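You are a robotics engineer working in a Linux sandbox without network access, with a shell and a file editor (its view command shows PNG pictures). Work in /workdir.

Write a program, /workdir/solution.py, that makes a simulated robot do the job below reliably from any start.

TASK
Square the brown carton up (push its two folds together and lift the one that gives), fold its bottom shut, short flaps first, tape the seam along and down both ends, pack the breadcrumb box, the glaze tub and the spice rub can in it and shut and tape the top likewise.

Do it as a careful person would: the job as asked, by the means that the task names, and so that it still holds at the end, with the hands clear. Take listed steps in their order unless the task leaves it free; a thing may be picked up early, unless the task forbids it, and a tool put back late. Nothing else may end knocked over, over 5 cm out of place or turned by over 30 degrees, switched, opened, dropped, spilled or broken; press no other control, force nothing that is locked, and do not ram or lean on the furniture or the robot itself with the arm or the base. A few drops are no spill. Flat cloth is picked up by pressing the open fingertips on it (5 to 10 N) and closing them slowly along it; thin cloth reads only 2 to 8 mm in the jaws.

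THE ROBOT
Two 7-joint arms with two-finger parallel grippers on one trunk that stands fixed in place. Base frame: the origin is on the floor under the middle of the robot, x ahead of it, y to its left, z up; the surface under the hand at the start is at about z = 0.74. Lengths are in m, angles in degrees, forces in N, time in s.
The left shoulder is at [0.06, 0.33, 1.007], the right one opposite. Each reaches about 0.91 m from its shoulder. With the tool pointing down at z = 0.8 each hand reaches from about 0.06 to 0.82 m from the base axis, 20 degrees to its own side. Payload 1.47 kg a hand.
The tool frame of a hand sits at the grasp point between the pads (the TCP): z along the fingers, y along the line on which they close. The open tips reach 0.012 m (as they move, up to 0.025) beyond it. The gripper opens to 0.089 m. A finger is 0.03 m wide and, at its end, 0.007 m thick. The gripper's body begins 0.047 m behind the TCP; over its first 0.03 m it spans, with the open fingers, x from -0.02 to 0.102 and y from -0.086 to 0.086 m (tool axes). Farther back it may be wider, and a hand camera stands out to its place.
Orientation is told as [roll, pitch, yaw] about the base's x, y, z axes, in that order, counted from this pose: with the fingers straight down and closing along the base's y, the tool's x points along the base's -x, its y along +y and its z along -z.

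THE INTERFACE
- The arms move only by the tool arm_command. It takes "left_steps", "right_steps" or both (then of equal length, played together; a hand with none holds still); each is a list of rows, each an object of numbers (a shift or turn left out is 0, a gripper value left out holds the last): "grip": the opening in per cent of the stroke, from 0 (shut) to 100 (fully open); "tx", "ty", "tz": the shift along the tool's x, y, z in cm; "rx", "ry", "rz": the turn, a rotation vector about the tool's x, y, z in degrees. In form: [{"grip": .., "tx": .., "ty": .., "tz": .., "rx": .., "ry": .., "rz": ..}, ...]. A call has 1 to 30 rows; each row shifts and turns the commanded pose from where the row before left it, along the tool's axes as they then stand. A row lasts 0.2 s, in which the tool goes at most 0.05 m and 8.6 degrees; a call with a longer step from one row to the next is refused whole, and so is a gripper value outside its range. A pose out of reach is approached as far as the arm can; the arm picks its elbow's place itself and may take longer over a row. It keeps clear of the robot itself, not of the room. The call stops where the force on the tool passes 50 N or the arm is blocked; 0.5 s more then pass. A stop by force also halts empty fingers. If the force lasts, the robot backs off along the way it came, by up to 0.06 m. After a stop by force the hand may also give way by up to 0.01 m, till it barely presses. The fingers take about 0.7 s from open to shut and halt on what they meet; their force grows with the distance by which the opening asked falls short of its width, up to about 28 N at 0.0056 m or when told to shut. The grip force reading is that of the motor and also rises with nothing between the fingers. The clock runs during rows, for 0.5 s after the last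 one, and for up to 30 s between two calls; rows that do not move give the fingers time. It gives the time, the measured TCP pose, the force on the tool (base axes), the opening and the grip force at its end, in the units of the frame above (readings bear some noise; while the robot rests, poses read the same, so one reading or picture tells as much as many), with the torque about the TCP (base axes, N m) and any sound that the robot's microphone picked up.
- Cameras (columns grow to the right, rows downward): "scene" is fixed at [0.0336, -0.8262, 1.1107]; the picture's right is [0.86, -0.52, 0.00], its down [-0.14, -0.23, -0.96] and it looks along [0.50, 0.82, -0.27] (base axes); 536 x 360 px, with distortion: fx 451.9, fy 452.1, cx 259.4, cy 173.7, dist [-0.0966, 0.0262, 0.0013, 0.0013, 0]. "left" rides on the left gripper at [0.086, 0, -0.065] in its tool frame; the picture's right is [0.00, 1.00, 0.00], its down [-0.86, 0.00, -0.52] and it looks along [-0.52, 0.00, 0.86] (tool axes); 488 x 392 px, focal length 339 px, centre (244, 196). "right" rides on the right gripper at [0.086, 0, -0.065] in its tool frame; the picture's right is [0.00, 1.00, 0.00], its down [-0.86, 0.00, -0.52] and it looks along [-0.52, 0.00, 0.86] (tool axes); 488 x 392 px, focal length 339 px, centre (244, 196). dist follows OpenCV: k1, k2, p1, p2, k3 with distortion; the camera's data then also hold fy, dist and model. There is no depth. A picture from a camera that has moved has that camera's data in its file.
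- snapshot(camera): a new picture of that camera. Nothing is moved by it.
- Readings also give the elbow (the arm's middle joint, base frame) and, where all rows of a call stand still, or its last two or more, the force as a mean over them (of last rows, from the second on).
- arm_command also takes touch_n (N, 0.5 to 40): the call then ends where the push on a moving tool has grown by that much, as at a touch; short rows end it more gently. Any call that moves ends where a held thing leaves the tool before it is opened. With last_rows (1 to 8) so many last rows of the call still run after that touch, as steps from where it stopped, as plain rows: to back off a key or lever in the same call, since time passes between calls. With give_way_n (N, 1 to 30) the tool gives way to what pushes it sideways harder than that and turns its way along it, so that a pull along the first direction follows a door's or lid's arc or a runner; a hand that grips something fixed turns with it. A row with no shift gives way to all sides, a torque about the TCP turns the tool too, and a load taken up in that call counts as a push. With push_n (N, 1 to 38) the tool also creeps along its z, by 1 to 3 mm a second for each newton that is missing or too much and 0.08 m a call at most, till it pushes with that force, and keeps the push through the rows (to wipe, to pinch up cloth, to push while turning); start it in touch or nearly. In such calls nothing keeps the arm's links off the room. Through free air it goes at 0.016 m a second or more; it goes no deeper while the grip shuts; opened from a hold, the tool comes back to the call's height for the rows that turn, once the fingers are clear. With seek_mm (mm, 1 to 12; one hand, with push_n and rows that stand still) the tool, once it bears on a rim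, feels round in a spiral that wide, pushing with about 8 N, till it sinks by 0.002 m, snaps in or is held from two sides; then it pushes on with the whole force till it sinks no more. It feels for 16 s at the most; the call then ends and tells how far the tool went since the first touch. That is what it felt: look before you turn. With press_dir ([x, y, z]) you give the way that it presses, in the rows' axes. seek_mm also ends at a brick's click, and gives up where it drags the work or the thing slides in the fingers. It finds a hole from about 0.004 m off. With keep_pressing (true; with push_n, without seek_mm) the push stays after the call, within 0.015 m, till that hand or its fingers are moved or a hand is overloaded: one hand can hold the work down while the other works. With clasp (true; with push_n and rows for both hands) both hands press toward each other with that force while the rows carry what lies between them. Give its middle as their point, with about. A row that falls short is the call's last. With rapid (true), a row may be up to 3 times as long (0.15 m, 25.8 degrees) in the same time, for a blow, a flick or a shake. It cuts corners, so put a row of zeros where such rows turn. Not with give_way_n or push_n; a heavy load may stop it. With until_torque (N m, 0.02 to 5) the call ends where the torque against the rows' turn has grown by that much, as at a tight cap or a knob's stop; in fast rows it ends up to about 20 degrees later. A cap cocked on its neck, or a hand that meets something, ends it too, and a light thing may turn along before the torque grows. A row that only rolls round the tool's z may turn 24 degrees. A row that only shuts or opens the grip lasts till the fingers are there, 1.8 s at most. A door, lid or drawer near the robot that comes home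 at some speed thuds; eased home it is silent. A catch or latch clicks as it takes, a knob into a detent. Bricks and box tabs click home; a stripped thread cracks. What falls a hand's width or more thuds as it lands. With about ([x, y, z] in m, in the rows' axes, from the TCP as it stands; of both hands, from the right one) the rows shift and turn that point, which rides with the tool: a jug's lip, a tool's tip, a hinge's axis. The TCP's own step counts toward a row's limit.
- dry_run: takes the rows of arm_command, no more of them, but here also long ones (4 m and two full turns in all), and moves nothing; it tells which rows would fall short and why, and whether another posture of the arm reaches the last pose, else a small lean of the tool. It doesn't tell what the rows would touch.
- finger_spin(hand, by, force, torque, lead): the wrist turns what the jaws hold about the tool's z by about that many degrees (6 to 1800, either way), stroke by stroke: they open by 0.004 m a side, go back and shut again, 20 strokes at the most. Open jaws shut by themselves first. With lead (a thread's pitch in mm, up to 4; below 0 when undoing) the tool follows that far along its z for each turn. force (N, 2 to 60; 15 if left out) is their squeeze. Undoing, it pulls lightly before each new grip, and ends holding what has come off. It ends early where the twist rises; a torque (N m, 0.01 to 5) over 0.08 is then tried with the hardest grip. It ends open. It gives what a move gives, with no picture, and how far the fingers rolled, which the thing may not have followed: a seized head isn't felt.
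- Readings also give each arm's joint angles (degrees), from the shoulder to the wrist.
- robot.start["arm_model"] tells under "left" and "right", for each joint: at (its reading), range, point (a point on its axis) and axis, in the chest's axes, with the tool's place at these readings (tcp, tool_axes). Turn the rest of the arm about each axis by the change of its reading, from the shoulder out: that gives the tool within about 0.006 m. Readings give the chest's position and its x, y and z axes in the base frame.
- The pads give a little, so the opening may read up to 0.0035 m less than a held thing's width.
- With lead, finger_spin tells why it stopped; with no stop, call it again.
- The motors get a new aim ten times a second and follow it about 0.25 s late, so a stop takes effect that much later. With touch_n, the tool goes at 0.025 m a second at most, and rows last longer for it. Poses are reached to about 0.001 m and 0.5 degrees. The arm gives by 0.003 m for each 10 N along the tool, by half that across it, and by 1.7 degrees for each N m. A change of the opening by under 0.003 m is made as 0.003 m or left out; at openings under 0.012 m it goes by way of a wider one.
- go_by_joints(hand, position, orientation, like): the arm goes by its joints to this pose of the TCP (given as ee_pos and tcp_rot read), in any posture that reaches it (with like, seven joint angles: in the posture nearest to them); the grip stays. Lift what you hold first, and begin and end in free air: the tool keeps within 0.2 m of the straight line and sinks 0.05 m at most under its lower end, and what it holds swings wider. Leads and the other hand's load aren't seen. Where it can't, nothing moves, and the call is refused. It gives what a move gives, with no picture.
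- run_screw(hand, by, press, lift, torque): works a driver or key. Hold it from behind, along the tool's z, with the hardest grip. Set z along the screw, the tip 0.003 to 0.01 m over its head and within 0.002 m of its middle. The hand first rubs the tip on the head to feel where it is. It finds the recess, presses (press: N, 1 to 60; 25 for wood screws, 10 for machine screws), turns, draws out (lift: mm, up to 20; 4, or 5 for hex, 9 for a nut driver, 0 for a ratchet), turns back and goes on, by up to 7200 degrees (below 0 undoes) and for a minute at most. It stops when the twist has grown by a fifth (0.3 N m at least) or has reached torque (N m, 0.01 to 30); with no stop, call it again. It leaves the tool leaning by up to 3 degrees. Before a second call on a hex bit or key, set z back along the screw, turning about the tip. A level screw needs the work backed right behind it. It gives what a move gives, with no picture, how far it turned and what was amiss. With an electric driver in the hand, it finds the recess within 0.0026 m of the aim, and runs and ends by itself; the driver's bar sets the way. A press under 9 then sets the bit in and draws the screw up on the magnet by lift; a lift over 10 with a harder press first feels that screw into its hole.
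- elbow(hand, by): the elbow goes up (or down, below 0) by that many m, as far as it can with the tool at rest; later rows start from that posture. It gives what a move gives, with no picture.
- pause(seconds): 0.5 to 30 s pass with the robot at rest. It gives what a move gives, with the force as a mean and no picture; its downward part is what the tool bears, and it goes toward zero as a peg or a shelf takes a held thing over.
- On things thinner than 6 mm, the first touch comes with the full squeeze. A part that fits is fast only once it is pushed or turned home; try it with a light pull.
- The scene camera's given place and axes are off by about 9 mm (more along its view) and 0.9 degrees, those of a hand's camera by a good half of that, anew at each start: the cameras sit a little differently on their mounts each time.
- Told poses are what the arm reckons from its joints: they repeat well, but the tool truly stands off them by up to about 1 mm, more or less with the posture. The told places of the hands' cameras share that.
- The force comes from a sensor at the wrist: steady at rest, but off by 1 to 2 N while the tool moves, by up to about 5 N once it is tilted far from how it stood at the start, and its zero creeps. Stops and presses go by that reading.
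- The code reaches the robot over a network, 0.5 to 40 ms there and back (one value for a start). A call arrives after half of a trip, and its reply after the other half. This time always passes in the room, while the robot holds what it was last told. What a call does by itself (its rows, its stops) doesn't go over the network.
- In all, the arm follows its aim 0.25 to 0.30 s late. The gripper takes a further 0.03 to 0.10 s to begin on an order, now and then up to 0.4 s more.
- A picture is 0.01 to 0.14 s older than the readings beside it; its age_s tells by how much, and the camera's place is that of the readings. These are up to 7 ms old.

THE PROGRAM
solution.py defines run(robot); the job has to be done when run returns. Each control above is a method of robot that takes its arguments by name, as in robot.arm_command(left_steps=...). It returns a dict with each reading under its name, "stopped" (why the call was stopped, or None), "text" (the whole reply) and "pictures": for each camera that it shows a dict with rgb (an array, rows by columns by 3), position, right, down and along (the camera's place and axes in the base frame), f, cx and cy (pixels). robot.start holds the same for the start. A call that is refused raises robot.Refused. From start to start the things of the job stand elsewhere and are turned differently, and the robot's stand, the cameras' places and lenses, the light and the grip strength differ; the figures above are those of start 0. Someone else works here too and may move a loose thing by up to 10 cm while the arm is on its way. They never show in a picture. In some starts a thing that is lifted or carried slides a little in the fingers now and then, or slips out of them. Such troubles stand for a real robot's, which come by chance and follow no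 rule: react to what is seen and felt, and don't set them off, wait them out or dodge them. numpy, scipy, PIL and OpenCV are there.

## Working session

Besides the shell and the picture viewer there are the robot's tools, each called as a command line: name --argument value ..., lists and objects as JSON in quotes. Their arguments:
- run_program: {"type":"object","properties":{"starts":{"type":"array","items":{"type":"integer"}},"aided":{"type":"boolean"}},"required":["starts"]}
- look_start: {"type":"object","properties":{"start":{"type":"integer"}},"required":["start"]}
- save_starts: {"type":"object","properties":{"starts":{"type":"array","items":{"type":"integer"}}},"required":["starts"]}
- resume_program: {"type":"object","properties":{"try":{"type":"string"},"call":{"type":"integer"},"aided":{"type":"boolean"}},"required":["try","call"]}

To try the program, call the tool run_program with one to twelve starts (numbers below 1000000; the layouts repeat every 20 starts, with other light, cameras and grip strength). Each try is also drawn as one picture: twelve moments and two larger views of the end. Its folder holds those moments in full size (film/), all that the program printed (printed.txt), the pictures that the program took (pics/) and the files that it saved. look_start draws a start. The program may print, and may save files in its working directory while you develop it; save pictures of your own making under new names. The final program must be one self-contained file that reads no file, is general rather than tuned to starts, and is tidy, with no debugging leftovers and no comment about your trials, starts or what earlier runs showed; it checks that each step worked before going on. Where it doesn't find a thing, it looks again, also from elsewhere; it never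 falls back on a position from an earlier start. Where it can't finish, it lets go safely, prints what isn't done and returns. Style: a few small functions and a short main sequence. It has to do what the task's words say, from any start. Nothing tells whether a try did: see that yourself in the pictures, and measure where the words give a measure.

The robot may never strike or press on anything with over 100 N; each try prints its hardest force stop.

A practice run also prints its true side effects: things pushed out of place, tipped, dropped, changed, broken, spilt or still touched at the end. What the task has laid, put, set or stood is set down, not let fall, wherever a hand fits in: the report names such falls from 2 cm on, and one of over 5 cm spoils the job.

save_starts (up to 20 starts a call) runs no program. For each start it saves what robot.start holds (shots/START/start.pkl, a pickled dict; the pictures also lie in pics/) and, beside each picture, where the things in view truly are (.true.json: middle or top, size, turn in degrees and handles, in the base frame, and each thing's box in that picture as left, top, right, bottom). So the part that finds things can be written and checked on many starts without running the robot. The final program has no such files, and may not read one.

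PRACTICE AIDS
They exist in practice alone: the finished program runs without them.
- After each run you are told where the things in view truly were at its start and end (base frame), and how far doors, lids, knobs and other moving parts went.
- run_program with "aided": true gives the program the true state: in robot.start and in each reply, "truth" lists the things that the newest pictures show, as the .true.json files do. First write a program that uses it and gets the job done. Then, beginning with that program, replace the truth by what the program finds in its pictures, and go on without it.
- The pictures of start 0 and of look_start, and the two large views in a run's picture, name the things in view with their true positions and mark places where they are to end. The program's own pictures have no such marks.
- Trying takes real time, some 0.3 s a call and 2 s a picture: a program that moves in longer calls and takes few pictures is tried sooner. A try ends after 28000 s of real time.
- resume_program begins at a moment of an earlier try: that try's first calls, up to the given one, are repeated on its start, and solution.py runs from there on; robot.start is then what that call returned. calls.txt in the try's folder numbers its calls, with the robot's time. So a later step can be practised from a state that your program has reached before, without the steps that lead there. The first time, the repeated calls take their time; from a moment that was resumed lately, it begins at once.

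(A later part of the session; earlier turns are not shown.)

```bash
cd /workdir && cat src/1_base.py src/2_arms.py src/3_camera.py
```

```text
"""Squares a flat carton, tapes its bottom, packs three goods in it and tapes its top."""
import itertools
from typing import NamedTuple

import cv2
import numpy as np
from scipy.optimize import least_squares, minimize
from scipy.spatial.transform import Rotation

X, Y, Z = np.eye(3)
HANDS = ("left", "right")
SIDE = {"left": 1, "right": -1}
TOOL_DOWN = np.diag([-1.0, 1.0, -1.0])
TABLE = 0.74
CRUISE = 1.08           # height at which the hands pass over everything
TIP = 0.0244            # reach of the shut fingertips beyond the TCP
FINGER = 0.015          # half the width of a finger


class Trouble(Exception):
    """A step did not work out."""


class Missed(Trouble):
    """A step failed in a way that allows another attempt."""


# ---------------------------------------------------------------- geometry

def vec(*values):
    return np.array(values, float)


def unit(v):
    return v / np.linalg.norm(v)


def turn(axis, degrees):
    return Rotation.from_rotvec(unit(axis) * degrees, degrees=True).as_matrix()


def toward(a, b, degrees):
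    """The direction a, swung by an angle toward the direction b across it."""
    return a * np.cos(np.radians(degrees)) + b * np.sin(np.radians(degrees))


def frame(z, x):
    """Tool axes with the fingers along z and the camera on the side of x."""
    z = unit(z)
    x = unit(x - z * (x @ z))
    return np.column_stack([x, np.cross(z, x), z])


def ramp(value, start, end):
    return float(np.clip((value - start) / (end - start), 0, 1))


class Pose(NamedTuple):
    p: np.ndarray
    R: np.ndarray

    def moved(self, shift):
        return Pose(self.p + shift, self.R)

    def at_height(self, z):
        return Pose(vec(*self.p[:2], z), self.R)

    def turn_to(self, other):
        return Rotation.from_matrix(self.R.T @ other.R).as_rotvec(degrees=True)

    def blend(self, other, k):
        part = Rotation.from_rotvec(self.turn_to(other) * k, degrees=True).as_matrix()
        return Pose(self.p + (other.p - self.p) * k, self.R @ part)

    def steps_to(self, other, step, degrees=8):
        return max(1, int(np.ceil(max(np.linalg.norm(other.p - self.p) / step,
                                      np.linalg.norm(self.turn_to(other)) / degrees))))

    def line_to(self, other, count):
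        return [self.blend(other, (i + 1) / count) for i in range(count)]


def backed(pose, distance):
    return pose.moved(-distance * pose.R[:, 2])


def tool_at(point, R, offset):
    """The pose that puts a point given in the tool frame at a place."""
    return Pose(point - R @ offset, R)


# ---------------------------------------------------------------- arms

MOST_STRAIN = 15
POLE = vec(-0.11, 0)        # stands on the robot's stand, behind the arms
PARKED = Pose(vec(0.5, 0.28, 1.25), frame(-Z, -Y))      # the left hand, out of the right one's way


class Arm:
    """Kinematics of one arm, used to pick a posture that suits a whole path."""

    def __init__(self, start, hand):
        model, chest = start["arm_model"][hand], np.array(start["chest position"])
        self.side = SIDE[hand]
        self.zero = np.array(model["at"])
        self.low, self.high = np.array(model["range"]).T
        self.points = np.array(model["point"]) + chest
        self.axes = [unit(np.array(axis)) for axis in model["axis"]]
        self.skews = [np.cross(np.eye(3), axis) for axis in self.axes]
        self.tool = Pose(np.array(model["tcp"]) + chest,
                         Rotation.from_matrix(np.array(model["tool_axes"]).T).as_matrix())
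        self.wall = max(0.48, (self.points[3] + 0.1 * self.axes[3])[1] + 0.05)     # the wall on the left is no nearer

    def forward(self, joints):
        """The tool's pose, and a point on each joint's axis with its direction."""
        R, shift, points, axes = np.eye(3), np.zeros(3), [], []
        for axis, point, skew, angle in zip(self.axes, self.points, self.skews, np.radians(joints - self.zero)):
            points.append(R @ point + shift)
            axes.append(R @ axis)
            part = np.eye(3) + np.sin(angle) * skew + (1 - np.cos(angle)) * skew @ skew
            shift, R = shift + R @ (point - part @ point), R @ part
        return Pose(R @ self.tool.p + shift, R @ self.tool.R), np.array(points), np.array(axes)

    def solve(self, goal, joints, rounds):
        """The joints that the arm would settle in at a pose, or None."""
        for _ in range(rounds):
            pose, points, axes = self.forward(joints)
            error = np.r_[goal.p - pose.p, 0.3 * pose.R @ np.radians(pose.turn_to(goal))]
            if np.linalg.norm(error) < 3e-4:
                return joints
            J = np.vstack([np.cross(axes, pose.p - points).T, 0.3 * axes.T])
            change = J.T @ np.linalg.solve(J @ J.T + 1e-5 * np.eye(6), error)
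            joints = np.clip(joints + np.degrees(change) * min(1, 0.4 / np.abs(change).max()), self.low, self.high)
        return None

    def strain(self, joints):
        """Grows near joint limits and a straight wrist, and with an elbow that is low, in, out or by the pole."""
        _, points, axes = self.forward(joints)
        housing = points[3] + 0.1 * axes[3]
        forearm = np.vstack([housing, points[5] + self.side * np.outer((0.15, 0.25, 0.34), axes[4])])
        margin = np.minimum(joints - self.low, self.high - joints)
        excess = [*(22 - margin) / 7, (35 - joints[3]) / 10, (joints[3] - 155) / (4 if self.side > 0 else 12), (28 - joints[5]) / 8,
                  (abs(joints[2]) - 55 - abs(joints[1]) / 2) / 18, (1.2 - points[3][2]) / 0.1, (0.27 - self.side * points[3][1]) / 0.06,
                  (housing[1] + 0.085 - self.wall) / 0.009,
                  (0.16 - np.linalg.norm(forearm[:, :2] - POLE, axis=1).min()) / 0.014]
        return float(np.sum(np.maximum(excess, 0) ** 2))

    def path_strain(self, joints, poses, enough):
        worst = 0
        for pose in poses:
            joints = self.solve(pose, joints, 10)
            worst = np.inf if joints is None else max(worst, self.strain(joints))
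            if worst > enough:
                return np.inf
        return worst

    def legs(self, start, end):
        """Postures that lead from one to another while the tool stays near the straight line."""
        a, b, middle = (self.forward(joints)[0].p for joints in (start, end, (start + end) / 2))
        count = int(np.sqrt(np.linalg.norm(middle - (a + b) / 2) / 0.05)) + 1
        legs = []
        for k in np.arange(1, count) / count:
            joints = start + (end - start) * k
            for _ in range(6):
                pose, points, axes = self.forward(joints)
                J = np.cross(axes, pose.p - points).T
                joints = joints + 0.7 * np.degrees(np.linalg.pinv(J) @ (a + (b - a) * k - pose.p))
            legs.append(joints)
        return legs + [end]

    def swing_strain(self, start, end):
        stops = [start] + self.legs(start, end)
        on_way = stops[1:-1] + [(a + b) / 2 for a, b in zip(stops, stops[1:])]
        return max(0, max(map(self.strain, on_way)) - self.strain(start)) / 2 + np.abs(end - start).max() / 400

    def postures(self, path, now):
        """Postures at a path's first pose as (strain, joints), the easiest first."""
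        dx, dy, _ = path[0].p - self.points[0]
        heading = -self.side * np.degrees(np.arctan2(dy, dx))
        seeds = [now] + [vec(heading - swivel, 15, swivel, 120, 0, 60, roll)
                         for swivel in (0, 15, 30, -15, 45, -30, 60, -45, 80, -65, 100) for roll in (0, -110, 110)]
        poses = path[:1]
        for pose in path[1:]:
            if poses[-1].steps_to(pose, 0.02, 6) > 1 or pose is path[-1]:
                poses += poses[-1].line_to(pose, poses[-1].steps_to(pose, 0.05, 12))
        found, least = [], MOST_STRAIN
        for joints in (self.solve(path[0], seed, 30) for seed in seeds):
            if joints is not None and all(np.abs(joints - other).max() > 5 for _, other in found):
                strain = self.path_strain(joints, poses, least + 2)
                found.append((strain + self.swing_strain(now, joints) if strain < np.inf else strain, joints))
                least = min(least, found[-1][0])
        return sorted((item for item in found if item[0] < MOST_STRAIN), key=lambda item: item[0])


class Hands:
    """Both hands: keeps the last readings and turns paths of poses into rows."""

    def __init__(self, robot):
        self.robot = robot
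        self.arms = {hand: Arm(robot.start, hand) for hand in HANDS}
        self.reading = robot.start
        self.aim = {hand: self.pose(hand) for hand in HANDS}
        self.clear = CRUISE         # the height from which the hands are free to leave
        self.carrying, self.holding_down = set(), set()

    @property
    def free(self):
        return [hand for hand in HANDS if hand not in self.carrying | self.holding_down]

    def pose(self, hand):
        R = Rotation.from_euler("xyz", self.reading[hand + "_tcp_rot"], degrees=True).as_matrix()
        return Pose(np.array(self.reading[hand + "_ee_pos"]), R @ TOOL_DOWN)

    def force(self, hand):
        return np.array(self.reading[hand + "_wrist_force"])

    def width(self, hand):
        return self.reading[hand + "_grip_width"]

    def joints(self, hand):
        return np.array(self.reading[hand + "_joint angles"])

    def note(self, reply):
        self.reading = reply
        if reply["stopped"]:
            self.aim = {hand: self.pose(hand) for hand in HANDS}
        return reply["stopped"] or ""

    def rows(self, hand, poses, grip):
        rows = []
        for a, b in zip([self.aim[hand]] + poses, poses):
            values = np.r_[100 * a.R.T @ (b.p - a.p), a.turn_to(b)]
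            rows.append(dict(zip(("tx", "ty", "tz", "rx", "ry", "rz"), map(float, values))))
            if grip is not None:
                rows[-1]["grip"] = float(grip)
        return rows

    def sample(self, paths, step):
        """Cuts paths into rows, so that the hands reach their waypoints together."""
        poses = {hand: [self.aim[hand]] for hand in paths}
        for i in range(max(map(len, paths.values()), default=0)):
            goals = {hand: path[min(i, len(path) - 1)] for hand, path in paths.items()}
            count = max(poses[hand][-1].steps_to(goal, step) for hand, goal in goals.items())
            for hand, goal in goals.items():
                poses[hand] += poses[hand][-1].line_to(goal, count)
        return {hand: path[1:] for hand, path in poses.items()}

    def move(self, paths, step=0.045, grip=None, **options):
        """Follows {hand: waypoints}; tells whether an asked-for touch ended the move."""
        todo = self.sample(paths, step)
        while any(todo.values()):
            steps = {hand + "_steps": self.rows(hand, poses[:30], grip[hand] if isinstance(grip, dict) else grip)
                     for hand, poses in todo.items()}
            stop = self.note(self.robot.arm_command(**steps, **options))
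            if not stop:
                self.aim.update({hand: poses[:30][-1] for hand, poses in todo.items()})
                todo = {hand: poses[30:] for hand, poses in todo.items()}
                self.check_arrival(paths)
            elif "as much as was asked" in stop:
                return True
            elif "held thing left" not in stop:
                raise Trouble(f"the arm was stopped: {stop}")
            elif self.carrying & set(paths):
                self.carrying -= set(paths)
                raise Missed("a thing slipped out of the fingers")
            else:
                gaps = [[self.aim[hand].steps_to(pose, 0.001, 0.5) for pose in poses[:30]] for hand, poses in todo.items()]
                done = int(np.argmin(np.sum(gaps, axis=0)))
                todo = self.sample({hand: poses[done:] for hand, poses in todo.items()}, step * 1.05)
        return False

    def check_arrival(self, hands):
        for hand in hands:
            if f"{hand} hand out of reach" in self.reading["text"]:
                wanted, self.aim[hand] = self.aim[hand], self.pose(hand)
                if wanted.steps_to(self.aim[hand], 0.015, 5) > 1:
                    raise Trouble(f"the {hand} hand fell short of its aim")

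    def wait(self, seconds):
        self.note(self.robot.pause(seconds=seconds))

    def shift(self, hand, by, **options):
        return self.move({hand: [self.aim[hand].moved(by)]}, **options)

    def grip(self, hand, opening):
        self.move({hand: [self.aim[hand]]}, grip=opening)

    def take(self, hand, least, most):
        """Shuts the fingers and checks that they hold something of the right width."""
        self.grip(hand, 0)
        if not least <= self.width(hand) <= most:
            self.grip(hand, 100 * min(1, (most + 0.025) / 0.089))
            raise Missed(f"the {hand} hand did not get hold")
        self.carrying.add(hand)

    def release(self, hand, opening):
        self.carrying.discard(hand)
        self.grip(hand, opening)

    def press(self, hand, direction, newtons, reach, free=None):
        """Creeps along a direction until the hand pushes that much harder than when it was free."""
        start, free = self.aim[hand].p, self.force(hand) if free is None else free
        while (missing := newtons - (free - self.force(hand)) @ direction) > 0.5:
            if (self.aim[hand].p - start) @ direction > reach:
                raise Missed(f"the {hand} hand felt nothing to press on")
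            self.shift(hand, direction * np.clip(missing * 0.0004, 0.001, 0.003))

    def withdraw(self):
        """Takes the free hands straight up and over to their own sides."""
        self.move({hand: [pose.at_height(max(self.clear, pose.p[2])), aside(hand, pose)]
                   for hand, pose in self.aim.items()
                   if hand in self.free and np.linalg.norm(aside(hand, pose).p - pose.p) > 0.01})

    def swing(self, hand, path):
        """Goes by the joints to a path's first pose, in the posture that suits the whole path."""
        arm = self.arms[hand]
        for _, joints in arm.postures(path, self.joints(hand))[:4]:
            try:
                for leg in arm.legs(self.joints(hand), joints):
                    self.go_by_joints(hand, arm.forward(leg)[0], leg)
                return
            except self.robot.Refused:
                continue
        raise Trouble(f"the {hand} arm has no posture for its next path")

    def go_by_joints(self, hand, pose, joints):
        angles = Rotation.from_matrix(pose.R @ TOOL_DOWN).as_euler("xyz", degrees=True)
        stop = self.note(self.robot.go_by_joints(hand=hand, position=pose.p.tolist(),
                                                 orientation=angles.tolist(), like=joints.tolist()))
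        self.aim[hand] = self.pose(hand)
        if stop:
            raise Trouble(f"the arm was stopped: {stop}")

    def effort(self, hand, path):
        postures = self.arms[hand].postures(round_trip(hand, path), self.joints(hand))
        return postures[0][0] if postures else np.inf

    def ready(self, paths, grip=None):
        """Brings hands from above to the first poses of their paths."""
        self.withdraw()
        if "left" in set(self.free) - set(paths) and max(pose.p[1] for pose in paths["right"]) > self.aim["left"].p[1] - 0.22:
            self.swing("left", [PARKED])
        for hand, path in paths.items():
            self.swing(hand, round_trip(hand, path))
        self.move({hand: path[:1] for hand, path in paths.items()}, grip=grip)


def aside(hand, pose):
    """A pose at cruising height, with the fingers turned down, that leaves the middle to the other hand."""
    y = np.clip(pose.p[1], 0.03, 0.28) if hand == "left" else min(pose.p[1], -0.33)
    upright = Rotation.align_vectors([-Z], [pose.R[:, 2]])[0].as_matrix()
    return Pose(vec(np.clip(pose.p[0], 0.42, 0.5), y, max(CRUISE, pose.p[2])), upright @ pose.R)


def round_trip(hand, path):
    leaving = path[-1].at_height(max(path[0].p[2], path[-1].p[2]))
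    return [aside(hand, path[0]), *path, leaving, aside(hand, leaving)]

# ---------------------------------------------------------------- cameras

CAMERA_PLACE = vec(0.086, 0, -0.065)
CAMERA_AXES = np.column_stack([Y, unit(vec(-0.8566, 0, -0.516)), unit(vec(-0.516, 0, 0.8566))])


def eye_pose(eye, target, heading):
    """The tool pose whose camera looks from eye at target, the picture's top toward a heading."""
    along, up = unit(target - eye), toward(X, Y, heading)
    down = -unit(up - along * (up @ along))
    return tool_at(eye, np.column_stack([np.cross(down, along), down, along]) @ CAMERA_AXES.T, CAMERA_PLACE)


class View:
    """A hand camera's picture, with the camera's place corrected for its mount."""

    def __init__(self, hand, picture, mount):
        self.hand, self.picture = hand, picture
        self.rgb = np.asarray(picture["rgb"])
        self.f, self.centre = picture["f"], vec(picture["cx"], picture["cy"])
        self.masks = {}
        self.remount(mount)

    def remount(self, mount):
        told = np.array([self.picture[key] for key in ("right", "down", "along")])
        self.position = self.picture["position"] + mount[:3] @ told
        self.axes = Rotation.from_rotvec(mount[3:]).as_matrix().T @ told

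    def project(self, points):
        local = (points - self.position) @ self.axes.T
        return self.f * local[..., :2] / np.maximum(local[..., 2:], 0.02) + self.centre - 0.5

    def sample(self, layer, grid):
        """The values of a layer of this picture at a grid of points in the room."""
        pixels = self.project(np.array(grid)).astype(np.float32)
        return cv2.remap(layer, pixels, None, cv2.INTER_LINEAR, borderMode=cv2.BORDER_REPLICATE)

    def rays(self, pixels):
        flat = (np.asarray(pixels) + 0.5 - self.centre) / self.f
        return np.column_stack([flat, np.ones(len(flat))]) @ self.axes

    def on_level(self, pixels, z):
        rays = self.rays(pixels)
        return self.position + rays * ((z - self.position[2]) / np.minimum(rays[:, 2], -0.05))[:, None]


def match_features(views):
    """Pixels that show the same spot, for every pair of views."""
    sift, matcher = cv2.SIFT_create(contrastThreshold=0.02), cv2.BFMatcher()
    found = []
    for view in views:
        grey = cv2.cvtColor(view.rgb, cv2.COLOR_RGB2GRAY)
        points, marks = sift.detectAndCompute(cv2.normalize(grey, None, 0, 255, cv2.NORM_MINMAX), None)
        if len(points) > 10:
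            found.append((view, np.array([point.pt for point in points]) - 0.25, marks))
    pairs = []
    for (a, spots_a, marks_a), (b, spots_b, marks_b) in itertools.combinations(found, 2):
        good = [m for m, n in matcher.knnMatch(marks_a, marks_b, k=2) if m.distance < 0.75 * n.distance]
        if len(good) > 8 and np.linalg.norm(a.position - b.position) > 0.04:
            pairs.append((a, b, spots_a[[m.queryIdx for m in good]], spots_b[[m.trainIdx for m in good]]))
    return pairs


def triangulate(a, b, pixels_a, pixels_b):
    """Where the rays of two views meet, and by how many pixels they miss each other."""
    u, v, base = a.rays(pixels_a), b.rays(pixels_b), b.position - a.position
    normal = np.cross(u, v)
    size = np.maximum(np.linalg.norm(normal, axis=1), 1e-6)
    s = np.sum(np.cross(base, v) * normal, axis=1) / size ** 2
    t = np.sum(np.cross(base, u) * normal, axis=1) / size ** 2
    miss = a.f * (normal @ base) / size / np.hypot(s, t)
    return (a.position + u * s[:, None] + b.position + v * t[:, None]) / 2, miss


def calibrate(views):
    """Finds how each camera sits on its mount; also gives the spots that the views agree on."""
    spread = np.tile([0.005, 0.005, 0.012, 0.01, 0.01, 0.01], 2)

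    def misses(values, pairs):
        for view in views:
            view.remount((values * spread).reshape(2, 6)[HANDS.index(view.hand)])
        return np.concatenate([triangulate(*pair)[1] / 0.3 for pair in pairs] + [values])

    def sound(pair, limit):
        points, miss = triangulate(*pair)
        keep = (np.abs(miss) < limit) & (points[:, 2] > TABLE - 0.06) & (points[:, 2] < TABLE + 0.3)
        return (*pair[:2], pair[2][keep], pair[3][keep])

    values, pairs = np.zeros(12), match_features(views)
    for limit in (25, 4, 1.2):
        kept = [sound(pair, limit) for pair in pairs]
        values = least_squares(misses, values, args=(kept,), loss="soft_l1").x
        misses(values, kept)
    for hand in HANDS:
        if sum(len(pair[2]) for pair in kept if hand in (pair[0].hand, pair[1].hand)) < 40:
            raise Trouble(f"the {hand} camera saw too little to be calibrated")
    return dict(zip(HANDS, (values * spread).reshape(2, 6))), np.vstack([triangulate(*pair)[0] for pair in kept])
```

```bash
cd /workdir && cat src/4_vision.py src/5_scene.py
```

```text
# ---------------------------------------------------------------- shapes and finding them

HALF_LONG, HALF_WIDE = 0.109, 0.0788        # outer faces of the squared carton
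LONG_HINGE, SHORT_HINGE = 0.051, 0.047      # the flaps' creases, from the middle of the walls
FLAP, CARD = 0.076, 0.0035
OPEN, SHUT = (0, 0), (90, 90)               # angles of the short and the long flaps of one end


class Shape(NamedTuple):
    """How a thing looks."""
    name: str
    colour: str
    period: int         # the turn after which it looks the same
    solids: list        # convex parts that show the colour
    foot: object = None  # of a body under them that may show it or bear a label


class Place(NamedTuple):
    x: float
    y: float
    heading: float

    @property
    def along(self):
        return toward(X, Y, self.heading)

    @property
    def across(self):
        return toward(X, Y, self.heading + 90)

    def point(self, along=0.0, across=0.0, z=0.0):
        return vec(self.x, self.y, z) + along * self.along + across * self.across

    def facing(self, heading):
        """The same place, told from the end that points nearer to a heading."""
        return self._replace(heading=heading + (self.heading - heading + 90) % 180 - 90)

    def distance(self, other):
        """How far a point 0.1 m from the middle moves between two places, at most."""
        return np.hypot(self.x - other.x, self.y - other.y) + 0.1 * np.radians(abs(self.heading - other.heading))


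def block(xs, ys, zs):
    return np.array(list(itertools.product(xs, ys, zs)), float)


def disc(x, y, z, radius):
    return np.array([vec(x, y, z) + radius * toward(X, Y, angle) for angle in range(0, 360, 15)])


def carton_shape(upper, lower, height, stance=np.eye(3), shear=0):
    """The squared carton: its flaps' angles at both ends, the height of its middle and how it is tipped."""
    solids = []
    walls = ((X, HALF_LONG, 0.075, SHORT_HINGE), (Y, HALF_WIDE, 0.107, LONG_HINGE))
    for (kind, (axis, half, width, hinge)), side in itertools.product(enumerate(walls), (1, -1)):
        out = side * axis
        along, middle = np.cross(Z, out), out * (half - CARD / 2)
        card = (-CARD / 2, CARD / 2)
        solids.append(middle + block((-width, width), card, (-hinge, hinge)) @ [along, out, Z])
        for end, angle in ((Z, upper[kind]), (-Z, lower[kind])):
            axes = [along, toward(out, end, angle), toward(end, -out, angle)]
            solids.append(middle + end * hinge + block((0.003 - width, width - 0.003), card, (0, FLAP)) @ axes)
    skew = np.eye(3) + np.tan(np.radians(shear)) * np.outer(X, Y)
    period = 180 if upper == lower or stance[2, 2] > 0.5 else 360
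    return Shape("carton", "brown", period, [solid @ (stance @ skew).T + Z * height for solid in solids])


FLAT = Shape("carton", "brown", 180, [block((-0.181, 0.181), (-0.05, 0.05), (TABLE, TABLE + 0.008)),
                                      block((-0.178, 0.178), (-0.126, 0.126), (TABLE, TABLE + 0.009))])
GUN = Shape("tape gun", "red", 360, [disc(0.037, 0.0105, TABLE + 0.054, 0.034),
                                     block((-0.154, -0.024), (-0.028, -0.006), (TABLE + 0.015, TABLE + 0.043))])
BOX = Shape("breadcrumb box", "yellow", 180, [block((-0.0475, 0.0475), (-0.026, 0.026), (TABLE, TABLE + 0.04))])
TUB = Shape("glaze tub", "red", 15, [disc(0, 0, TABLE + 0.043, 0.027)], disc(0, 0, TABLE, 0.021))
CAN = Shape("spice rub can", "green", 15, [disc(0, 0, TABLE + 0.036, 0.026)], disc(0, 0, TABLE, 0.026))
GOODS = (BOX, TUB, CAN)


def tints(view):
    """Red over green and green over blue as logarithms, zero for grey, and the brightness."""
    picture = cv2.GaussianBlur(view.rgb.astype(np.float32), (0, 0), 0.8) + 4
    red, green, blue = np.log(picture).transpose(2, 0, 1)
    a, b, light = red - green, green - blue, picture.mean(axis=2)
    grey = (light > 70) & (light < 245) & (np.abs(a - 0.02) < 0.12) & (np.abs(b - 0.06) < 0.14)
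    if grey.mean() < 0.02:
        return a, b, light
    return a - np.median(a[grey]), b - np.median(b[grey]), light


def blobs(mask, least):
    outlines = cv2.findContours(mask.astype(np.uint8), cv2.RETR_EXTERNAL, cv2.CHAIN_APPROX_SIMPLE)[0]
    return [outline for outline in outlines if cv2.contourArea(outline) > least]


def colour_map(view, colour):
    """1 where a view shows the colour, -1 where it does not and 0 where the fingers or a glare hide it."""
    if colour not in view.masks:
        a, b, light = tints(view)
        if colour == "brown":
            mask = (a + b > 0.22) & (a > 0.04) & (a - b < 0.25) & (b - a < 0.33) & (light > 22)
        else:
            tinted = {"red": (a > 0.3) & (a - b > 0.28), "green": (a < -0.11) & (b > -0.03),
                      "yellow": b - np.maximum(a, 0) > np.interp(light, (150, 220), (0.2, 0.07))}[colour] & (light > 35)
            mask = np.zeros(light.shape, np.uint8)
            for outline in blobs(cv2.morphologyEx(tinted.astype(np.uint8), cv2.MORPH_CLOSE, np.ones((5, 5))), 40):
                solid = cv2.contourArea(outline) > 0.5 * cv2.contourArea(cv2.convexHull(outline))
                cv2.fillPoly(mask, [cv2.convexHull(outline) if solid or colour != "red" else outline], 1)
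        _, parts = cv2.connectedComponents(((light < 80) & (mask == 0)).astype(np.uint8))
        fingers = np.isin(parts, parts[-1][parts[-1] > 0])
        fingers[:len(parts) // 2] = False
        hidden = cv2.dilate(fingers.astype(np.uint8), np.ones((5, 5))) | (light > 225) & (mask == 0)
        view.masks[colour] = cv2.GaussianBlur(np.float32(np.where(hidden, 0, 2.0 * mask - 1)), (0, 0), 1.5)
    return view.masks[colour]


def silhouette(view, shape, place):
    """2 where the shape's colour must show in a view and 1 where it may."""
    canvas = np.zeros(view.rgb.shape[:2], np.uint8)
    axes = np.array([place.along, place.across, Z])
    body = [] if shape.foot is None else [(np.vstack([shape.foot, *shape.solids]), 1)]
    for solid, value in body + [(solid, 2) for solid in shape.solids]:
        corners = view.project(solid @ axes + place.point())
        cv2.fillConvexPoly(canvas, cv2.convexHull(np.int32(corners * 16)), value, shift=4)
    return canvas


def overlap(views, shape, place):
    """Pixels of the right colour less those of a wrong one; a view that misses the thing counts little."""
    total = 0
    for view in views:
        colours, mask = colour_map(view, shape.colour), silhouette(view, shape, place)
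        score = float(colours[mask == 2].sum() + np.maximum(colours[mask == 1], 0).sum() / 2)
        total += max(score, score / 8)
    return total


def likeness(views, shape, place):
    """Near 1 where the shape's silhouette is filled with its colour and the rim round it is not."""
    inside, rim = [], []
    for view in views:
        colours, mask = colour_map(view, shape.colour), silhouette(view, shape, place)
        near, far = (cv2.dilate(mask, np.ones((size, size))) > 0 for size in (5, 15))
        inside.append(colours[mask == 2])
        rim.append(-colours[far > near])
    means = [part.sum() / (np.abs(part).sum() + 100) for part in map(np.concatenate, (inside, rim))]
    return sum(means) / 2


def refine(views, shape, guess):
    scale = vec(0.01, 0.01, 4 * (shape.period > 15))
    result = minimize(lambda d: 3 * d @ d - overlap(views, shape, Place(*(guess + d * scale))), np.zeros(3),
                      method="Nelder-Mead",
                      options=dict(initial_simplex=np.vstack([np.zeros(3), np.eye(3)]), xatol=0.03, fatol=np.inf))
    return Place(*(guess + result.x * scale))


def guesses(views, shape, heading):
    """Places that put the shape on a blob of its colour, turned the way that covers most."""
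    anchors = [np.mean(solid, axis=0) for solid in (shape.solids if shape is GUN else [np.vstack(shape.solids)])]
    size = np.prod(np.sort(np.ptp(np.vstack(shape.solids), axis=0))[1:])
    level, spots = anchors[0][2], []
    for view in views:
        least = 0.08 * size * (view.f / (view.position[2] - level + 0.1)) ** 2
        for outline in blobs(colour_map(view, shape.colour) > 0.5, least):
            moments = cv2.moments(outline)
            spot = view.on_level([vec(moments["m10"], moments["m01"]) / moments["m00"]], level)[0]
            if 0.15 < spot[0] < 0.85 and abs(spot[1]) < 0.65 and all(np.linalg.norm(spot - s) > 0.025 for s in spots):
                spots.append(spot)
    headings = heading + np.arange(-shape.period / 2, shape.period / 2, 15)
    return [max((Place(*(spot - turn(Z, h) @ anchor)[:2], h) for h in headings for anchor in anchors),
                key=lambda place: overlap(views, shape, place)) for spot in spots]


def best_fit(views, shapes, starts):
    """The shape and the place that explain the views best, as (likeness, shape, place)."""
    places = [(shape, refine(views, shape, refine(views, shape, start))) for shape in shapes for start in starts]
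    return max([(likeness(views, *fit), *fit) for fit in places], key=lambda fit: fit[0], default=(0, None, None))

# ---------------------------------------------------------------- what is on the table

OUTLOOKS = {"left": [((0.45, 0.12, 1.25), (0.62, -0.05), -80), ((0.42, 0.16, 1.25), (0.46, 0.14), 0),
                     ((0.45, 0.22, 1.2), (0.58, -0.08), 60)],
            "right": [((0.45, -0.26, 1.25), (0.62, -0.15), 80), ((0.42, -0.3, 1.25), (0.46, -0.28), 0),
                      ((0.45, -0.36, 1.2), (0.58, -0.1), -60)]}
FOOTPRINTS = {GUN.name: [(0.04, 0.01, 0.064), (-0.05, -0.017, 0.02), (-0.12, -0.017, 0.02), (0.13, -0.04, 0.03)],
              BOX.name: [(along, 0, 0.03) for along in (-0.024, 0, 0.024)],
              TUB.name: [(0, 0, 0.027)], CAN.name: [(0, 0, 0.026)]}
LEAFLET_LEAN = 0.58


def leaflet_foot(spots):
    """The line x = a * y + b where the leaning leaflet stands, from the spots seen above the things."""
    x, y, z = spots[spots[:, 2] > TABLE + 0.07].T
    if len(x) < 20:
        return vec(0, 1)
    foot = x - LEAFLET_LEAN * (z - TABLE)
    line = vec(0, np.median(foot))
    for scale in (0.03, 0.005):
        line = least_squares(lambda line: np.polyval(line, y) - foot, line, loss="cauchy", f_scale=scale).x
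    return line


def table_end(view):
    """The y of the first sharp fall in brightness toward the left, where the table meets the wall."""
    ys = np.arange(0.44, 0.68, 0.002)
    light = view.sample(tints(view)[2], [[(x, y, TABLE) for x in np.arange(0.36, 0.6, 0.005)] for y in ys])
    fall = np.median(np.log(light[:-5] / light[5:]), axis=1)
    return ys[np.argmax(fall > 0.6 * max(fall.max(), 0.08)) + 4]


class Scene:
    """Where the things were last seen, and the room that they leave."""

    def __init__(self, hands):
        self.hands = hands
        self.mounts = dict.fromkeys(HANDS, np.zeros(6))
        self.places = {FLAT.name: Place(0.45, -0.1, -90), GUN.name: Place(0.5, -0.4, 0)}
        self.places.update({good.name: Place(0.45, 0.2, 0) for good in GOODS})
        self.leaflet = None

    def view(self, hand):
        return View(hand, self.hands.robot.snapshot(camera=hand)["pictures"][hand], self.mounts[hand])

    def views_from(self, outlooks):
        views = []
        for hand in self.hands.free:
            self.hands.withdraw()
            for eye, target, heading in outlooks[hand]:
                pose = eye_pose(vec(*eye), vec(*target, TABLE), heading)
                self.hands.swing(hand, [pose, aside(hand, pose)])
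                views.append(self.view(hand))
        return views

    def survey(self):
        pictures, left = self.hands.robot.start["pictures"], self.hands.arms["left"]
        for hand, y in (("right", -0.28), ("left", 0.18)):
            self.hands.swing(hand, [Pose(vec(0.47, y, 1.13), frame(-Z, -Y))])
        views = [self.view("left")] + [View(hand, pictures[hand], self.mounts[hand]) for hand in HANDS]
        views += self.views_from(OUTLOOKS)
        self.mounts, spots = calibrate(views)
        left.wall = max(left.wall, table_end(views[0]))
        self.leaflet = leaflet_foot(spots)
        for shape in (FLAT, GUN, *GOODS):
            if not self.identify(views, [shape]):
                self.find(shape)

    def identify(self, views, shapes):
        """Notes where the views show a thing, and gives the one of its shapes that it has."""
        known = self.places[shapes[0].name]
        fit, shape, place = best_fit(views, shapes, [known])
        if fit < 0.9:
            gun_hub = self.places[GUN.name].point(0.04)
            for candidate in shapes:
                starts = [start for start in guesses(views, candidate, known.heading)
                          if candidate is not TUB or np.linalg.norm(start.point() - gun_hub) > 0.06]
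                fit, shape, place = max((fit, shape, place), best_fit(views, [candidate], starts), key=lambda f: f[0])
        if fit > 0.75:
            self.places[shape.name] = place
            return shape

    def find(self, *shapes):
        """Looks at where a thing was, then round it, then all over the table."""
        x, y, _ = self.places[shapes[0].name]
        near = {hand: [((x - 0.04, np.clip(y + SIDE[hand] * 0.2, -0.4, 0.2), 1.26), (x + 0.02, y), 60 * SIDE[hand])]
                for hand in HANDS}
        for outlooks in (near, OUTLOOKS):
            shape = self.identify(self.views_from(outlooks), shapes)
            if shape:
                return shape
        raise Trouble(f"the {shapes[0].name} was not found")

    def approach(self, shape, plan, height, grip):
        """Brings hands over the start of the paths planned for a thing's place, and looks if it is still there."""
        earlier = None
        for _ in range(4):
            known = self.places[shape.name]
            paths = {hand: [path[0].at_height(height)] + path for hand, path in plan(known).items()}
            self.hands.ready(paths, grip)
            self.hands.clear = height
            fit, _, place = best_fit([self.view(hand) for hand in paths], [shape], [known])
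            if fit > 0.88 and place.distance(known) < 0.012:
                self.places[shape.name] = Place(*np.mean([place, known], axis=0))
            if fit > 0.55 and place.distance(known) < 0.015 or earlier and earlier.distance(known) < 0.006:
                return self.places[shape.name]
            earlier = known
            self.find(shape)
        raise Trouble(f"the {shape.name} does not stay where it was seen")

    def room(self, point):
        """The distance from a point on the table to the nearest thing other than the carton."""
        gaps = [np.linalg.norm(point - self.places[name].point(along, across)) - radius
                for name, discs in FOOTPRINTS.items() if name in self.places for along, across, radius in discs]
        return min(*gaps, np.polyval(self.leaflet, point[1]) - point[0])

    def roomiest(self, places, wanted):
        """The first of some places at which points (along, across) have the room wanted, else the best."""
        return max(places, key=lambda place: min(0, *(self.room(place.point(u, v)) - room for u, v, room in wanted)))

    def spots(self, gap, farthest, heading, best_y=-0.112):
        """Places at a distance before the leaflet, which keeps them off the table's edge."""
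        ys = sorted(np.arange(best_y + 0.05, -0.225, -0.01), key=lambda y: abs(y - best_y + 0.002))
        spots = [(min(farthest, np.polyval(self.leaflet, y) - gap), y) for y in ys]
        return [Place(x, y, heading(x, y)) for x, y in spots]

    def squaring_spot(self):
        wanted = [(u, v, 0.01) for u in (-0.22, -0.18, -0.14, 0.11) for v in (-0.03, 0.03)]
        wanted += [(u, v, 0.02) for u in (-0.11, 0.11) for v in (-0.12, -0.06, 0.06, 0.12)]
        return self.roomiest(self.spots(0.22, 0.52, lambda x, y: -90), wanted)

    def folding_spot(self):
        """Where the carton has a short flap toward each hand and leaves room to pick up the goods."""
        wanted = [(u, v, room) for u, room in ((-0.11, 0.085), (0.11, 0.02)) for v in (-0.08, 0, 0.08)]
        return self.roomiest(self.spots(0.24, 0.47, lambda x, y: -90), wanted)

    def taping_spot(self, leftmost):
        """Where the tape gun fits behind the carton and its handle passes the right shoulder."""
        best_y = np.interp(np.polyval(self.leaflet, -0.06), (0.58, 0.66), (leftmost, -0.112))
        places = self.spots(0.21, 0.495, lambda x, y: -167 - 90 * (x - 0.44) + 100 * (y + 0.11), best_y)
        return self.roomiest(places, [(0, 0, 0.165)])
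```

```bash
cd /workdir && cat src/6_paths.py src/8_main.py
```

```text
# ---------------------------------------------------------------- paths of the hands

LONG_WALL, SHORT_WALL = 0.21, 0.15                  # from crease to crease
ON_FLAPS = TABLE + LONG_HINGE + FLAP - 0.001        # height of the walls' middle, standing on open flaps
ON_BOTTOM = TABLE + LONG_HINGE + CARD / 2           # the same on the shut bottom
GUN_GRIP = vec(-0.036, -0.017, TABLE + 0.029)       # where the handle is held, in the gun's frame
ROLLER = vec(0.177, 0.034, 0)                       # the roller's axis in the frame of the holding tool
ROLLER_RADIUS = 0.012


def pinch_poses(place, angle, slope, gap):
    """Shut fingertips on the two folds, with the walls at an angle and the lower long wall sloping."""
    u, steep = place.along, angle - slope
    down = toward(u, -Z, slope)
    diagonal = LONG_WALL * down + SHORT_WALL * toward(u, Z, steep)
    left = place.point(z=TABLE + 0.005 + LONG_WALL * np.sin(np.radians(slope))) - u * (diagonal @ u) / 2
    out = unit(diagonal) * (gap + 0.001 + 0.001 * ramp(angle, 0, 90))
    tilts = max(min(2 * slope, 30), steep - 48), -np.clip(min(angle - 5, 88 - steep), 0, 15)
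    overlaps = 0.0035 + 0.006 * ramp(angle, 35, 75), 0.0035 + 0.004 * ramp(angle, 0, 3)
    return {hand: tool_at(fold, frame(toward(-Z, u, tilt), place.across), vec(0, 0.007 * SIDE[hand], TIP - overlap))
            for hand, fold, tilt, overlap in zip(HANDS, (left - out, left + diagonal + out), tilts, overlaps)}


def squaring_paths(start, end, gap):
    """Opens the flat carton between its folds, bends it past square and lays it on a long wall."""
    def level(angle):
        opposite, beside = SHORT_WALL * toward(Y, X, angle)[:2]
        return (np.degrees(np.arctan2(opposite, LONG_WALL + beside)) - 5) * ramp(angle, 25, 60)

    states = [(angle, level(angle)) for angle in [1, 3, 5, 7, *range(10, 137, 3), 137]]
    turning = np.array([states[-1], (128, 28), (116, 11), (106, 6), (95, 6)])
    states += [tuple(a + (b - a) * k) for a, b in zip(turning, turning[1:]) for k in np.linspace(0.2, 1, 5)]
    poses, peak = [], 0
    for angle, slope in states:
        peak = max(peak, angle)
        share = vec(ramp(peak, 30, 90), ramp(peak, 50, 130), ramp(peak, 50, 120))
        place = Place(*(start + np.subtract(end, start) * share))
        poses.append(pinch_poses(place, angle, slope, gap - 0.003 * ramp(peak, 30, 10)))
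    return by_hand(poses)


def by_hand(poses):
    return {hand: [pose[hand] for pose in poses] for hand in poses[0]}


def part(paths, start, stop=None):
    return {hand: path[start:stop] for hand, path in paths.items()}


def tipping(start, end, heights, lift):
    """Poses of the carton's middle while its near end is tipped up and it goes from place to place."""
    motions = []
    for k in np.linspace(0, 1, 16):
        place = Place(*(start + np.subtract(end, start) * vec(k, k, ramp(k, 0.2, 1))))
        z = TABLE + lift + toward(X, Y, 90 * k)[:2] @ (np.array(heights) - TABLE)
        motions.append(Pose(place.point(z=z), turn(Z, place.heading) @ turn(X, -90 * k)))
    return [motions[0].at_height(heights[0])] + motions + [motions[-1].at_height(heights[1])]


def carried(motions, grasp):
    """The poses of a hand that rides with a body, grasp being its pose at the first motion."""
    first = motions[0]
    offset, R = first.R.T @ (grasp.p - first.p), first.R.T @ grasp.R
    return [Pose(motion.p + motion.R @ offset, motion.R @ R) for motion in motions]


def clasp_grasp(place, hand, half_width, z, pitch):
    """Two fingertips against one of the carton's side walls."""
    inward = place.along * SIDE[hand]
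    R = frame(toward(toward(-Z, place.across, pitch), inward, 46), -inward)
    return tool_at(place.point(z=z) - inward * half_width, R, vec(-FINGER, 0, 0.019))


def fold_pose(hinge, inward, angle, radius, lean, face=1):
    """A shut fingertip on a flap's outer (face 1) or inner face (-1), the hand leaning outward."""
    R = frame(toward(-Z, inward, lean), -inward)
    normal = face * toward(-inward, Z, angle)
    tip = hinge + radius * toward(Z, inward, angle) + normal * (0.002 + FINGER * abs(R[:, 0] @ normal))
    return tool_at(tip, R, vec(0, 0, TIP))


def sweep(start, end, step=6):
    return np.linspace(start, end, int(abs(end - start) / step) + 2)


def flap_paths(inward, middle, half, start, stop, lean, face=1):
    """Each hand on one of two facing flaps; inward is the way that the left hand's flap folds."""
    paths = {}
    for hand in HANDS:
        way = inward * SIDE[hand]
        paths[hand] = [fold_pose(middle - way * (half - CARD / 2), way, angle, 0.052, lean, face)
                       for angle in sweep(start, stop)]
    return paths


def long_flap_paths(place, height, start, stop, lean, face=1):
    return flap_paths(place.across, place.point(z=height + LONG_HINGE), HALF_WIDE, start, stop, lean, face)


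def backing_paths(place, height):
    """Each hand's finger comes to rest inside a long wall, by its crease."""
    return {hand: [fold_pose(place.point(0, SIDE[hand] * (gap - HALF_WIDE + CARD / 2), height + LONG_HINGE),
                             place.across * SIDE[hand], 0, -0.003, 0, -1) for gap in (0.01, 0.01, 0)] for hand in HANDS}


def edge_flap_path(place, height, hand, angles):
    """Folds a long flap by bearing down on its top edge, which keeps the carton from sliding, then on its face."""
    inward, roll = place.across * SIDE[hand], 30 * (hand == "left")
    hinge = place.point(z=height + LONG_HINGE) - inward * (HALF_WIDE - CARD / 2)
    poses = []
    for angle in angles:
        on_face = fold_pose(hinge, inward, angle, 0.052, 38)
        on_edge = tool_at(hinge + FLAP * toward(Z, inward, angle) - Z * 0.002, on_face.R, vec(0, 0, TIP))
        poses.append(Pose(on_edge.blend(on_face, ramp(angle, 20, 66)).p, on_face.R @ turn(Z, roll)))
    return poses


def seam_pose(place, top):
    """Two fingertips on the shut long flaps, one on each side of the seam near its end."""
    return tool_at(place.point(0.075, z=top), frame(toward(-Z, -place.along, 26), place.along), vec(0, 0, 0.02))


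def seam_path(place, top):
    """From the seam up and out of the tape gun's way."""
    pose = seam_pose(place, top)
    return [pose, pose.moved(Z * 0.05), pose.moved(Z * 0.08 - place.across * 0.18)]


def steadying_pose(place, top):
    """Two fingertips on the left long flap, out of the way of the tape gun."""
    R = frame(toward(-Z, place.across, 40), -place.across)
    return tool_at(place.point(-0.02, -0.052, top), R, vec(FINGER, 0, 0.019))


def gun_grasp(place):
    return Pose(place.point(*GUN_GRIP), frame(-Z, place.along))


def gun_pose(place, along, z, elevation):
    """Holds the gun over the seam with its roller at a spot and the handle raised from the way it goes."""
    R = frame(np.cross(place.along, Z), -toward(place.along, Z, elevation))
    return tool_at(place.point(along, z=z), R, ROLLER)


def taping_legs(place, top):
    """The gun's way as named legs: the roller comes from the right, runs up the far wall, along and down."""
    wall = HALF_LONG + ROLLER_RADIUS
    legs = {"come": [(-wall - 0.014, 0.06, 95), (-wall - 0.014, -0.052, 95)],
            "up": [(-wall, -0.052, 95), (-wall, 0, 95), (-wall, 0.014, 95), (-0.116, 0.022, 95)],
            "half": [(-0.106, 0.012, 95), (-0.03, 0.011, 90)],
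            "on": [(-0.03, 0.012, 90), (0.03, 0.01, 75), (0.1, 0.007, 48), (0.113, 0.007, 46), (0.128, 0.008, 45),
                   (0.132, 0.002, 45)],
            "down": [(wall, 0.002, 45), (wall, -0.05, 45), (wall, -0.05, 55)],
            "leave": [(wall + 0.03, -0.05, 58), (wall + 0.04, 0.07, 58)]}
    poses = {name: [gun_pose(place, along, top + z, elevation) for along, z, elevation in leg]
             for name, leg in legs.items()}
    beside = gun_pose(place, -0.08, max(top + 0.06, 0.93), 80).moved(place.across * 0.2)
    poses["come"].insert(0, beside)
    poses["leave"].append(beside)
    return poses


def packing_path(good, place, heading, goal):
    """From a good's top over the flaps into the carton; the hand is tilted so that it fits in there.

    The headings are those of the hand's camera."""
    poses, start = [], place._replace(heading=heading)
    for k in np.linspace(0, 1, 8):
        spot = Place(*(start + np.subtract(goal, start) * k))
        R = frame(toward(-Z, spot.along, 14 if good is BOX else -12), spot.along)
        poses.append(tool_at(spot.point(z=good.solids[0][:, 2].max() - (0.008 if good is CAN else 0.012)), R, vec(0, 0, 0.02)))
    return [poses[0], *(pose.moved(Z * 0.2) for pose in poses), poses[-1].moved(Z * 0.02)]


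def run(robot):
    scene = Scene(Hands(robot))
    for done, (name, step, *arguments) in enumerate(JOB):
        try:
            step(scene, *arguments)
        except (Trouble, robot.Refused) as trouble:
            print(f"Could not {name}: {trouble}. Not done: {', '.join(job[0] for job in JOB[done:])}.")
            break
    scene.hands.withdraw()
```

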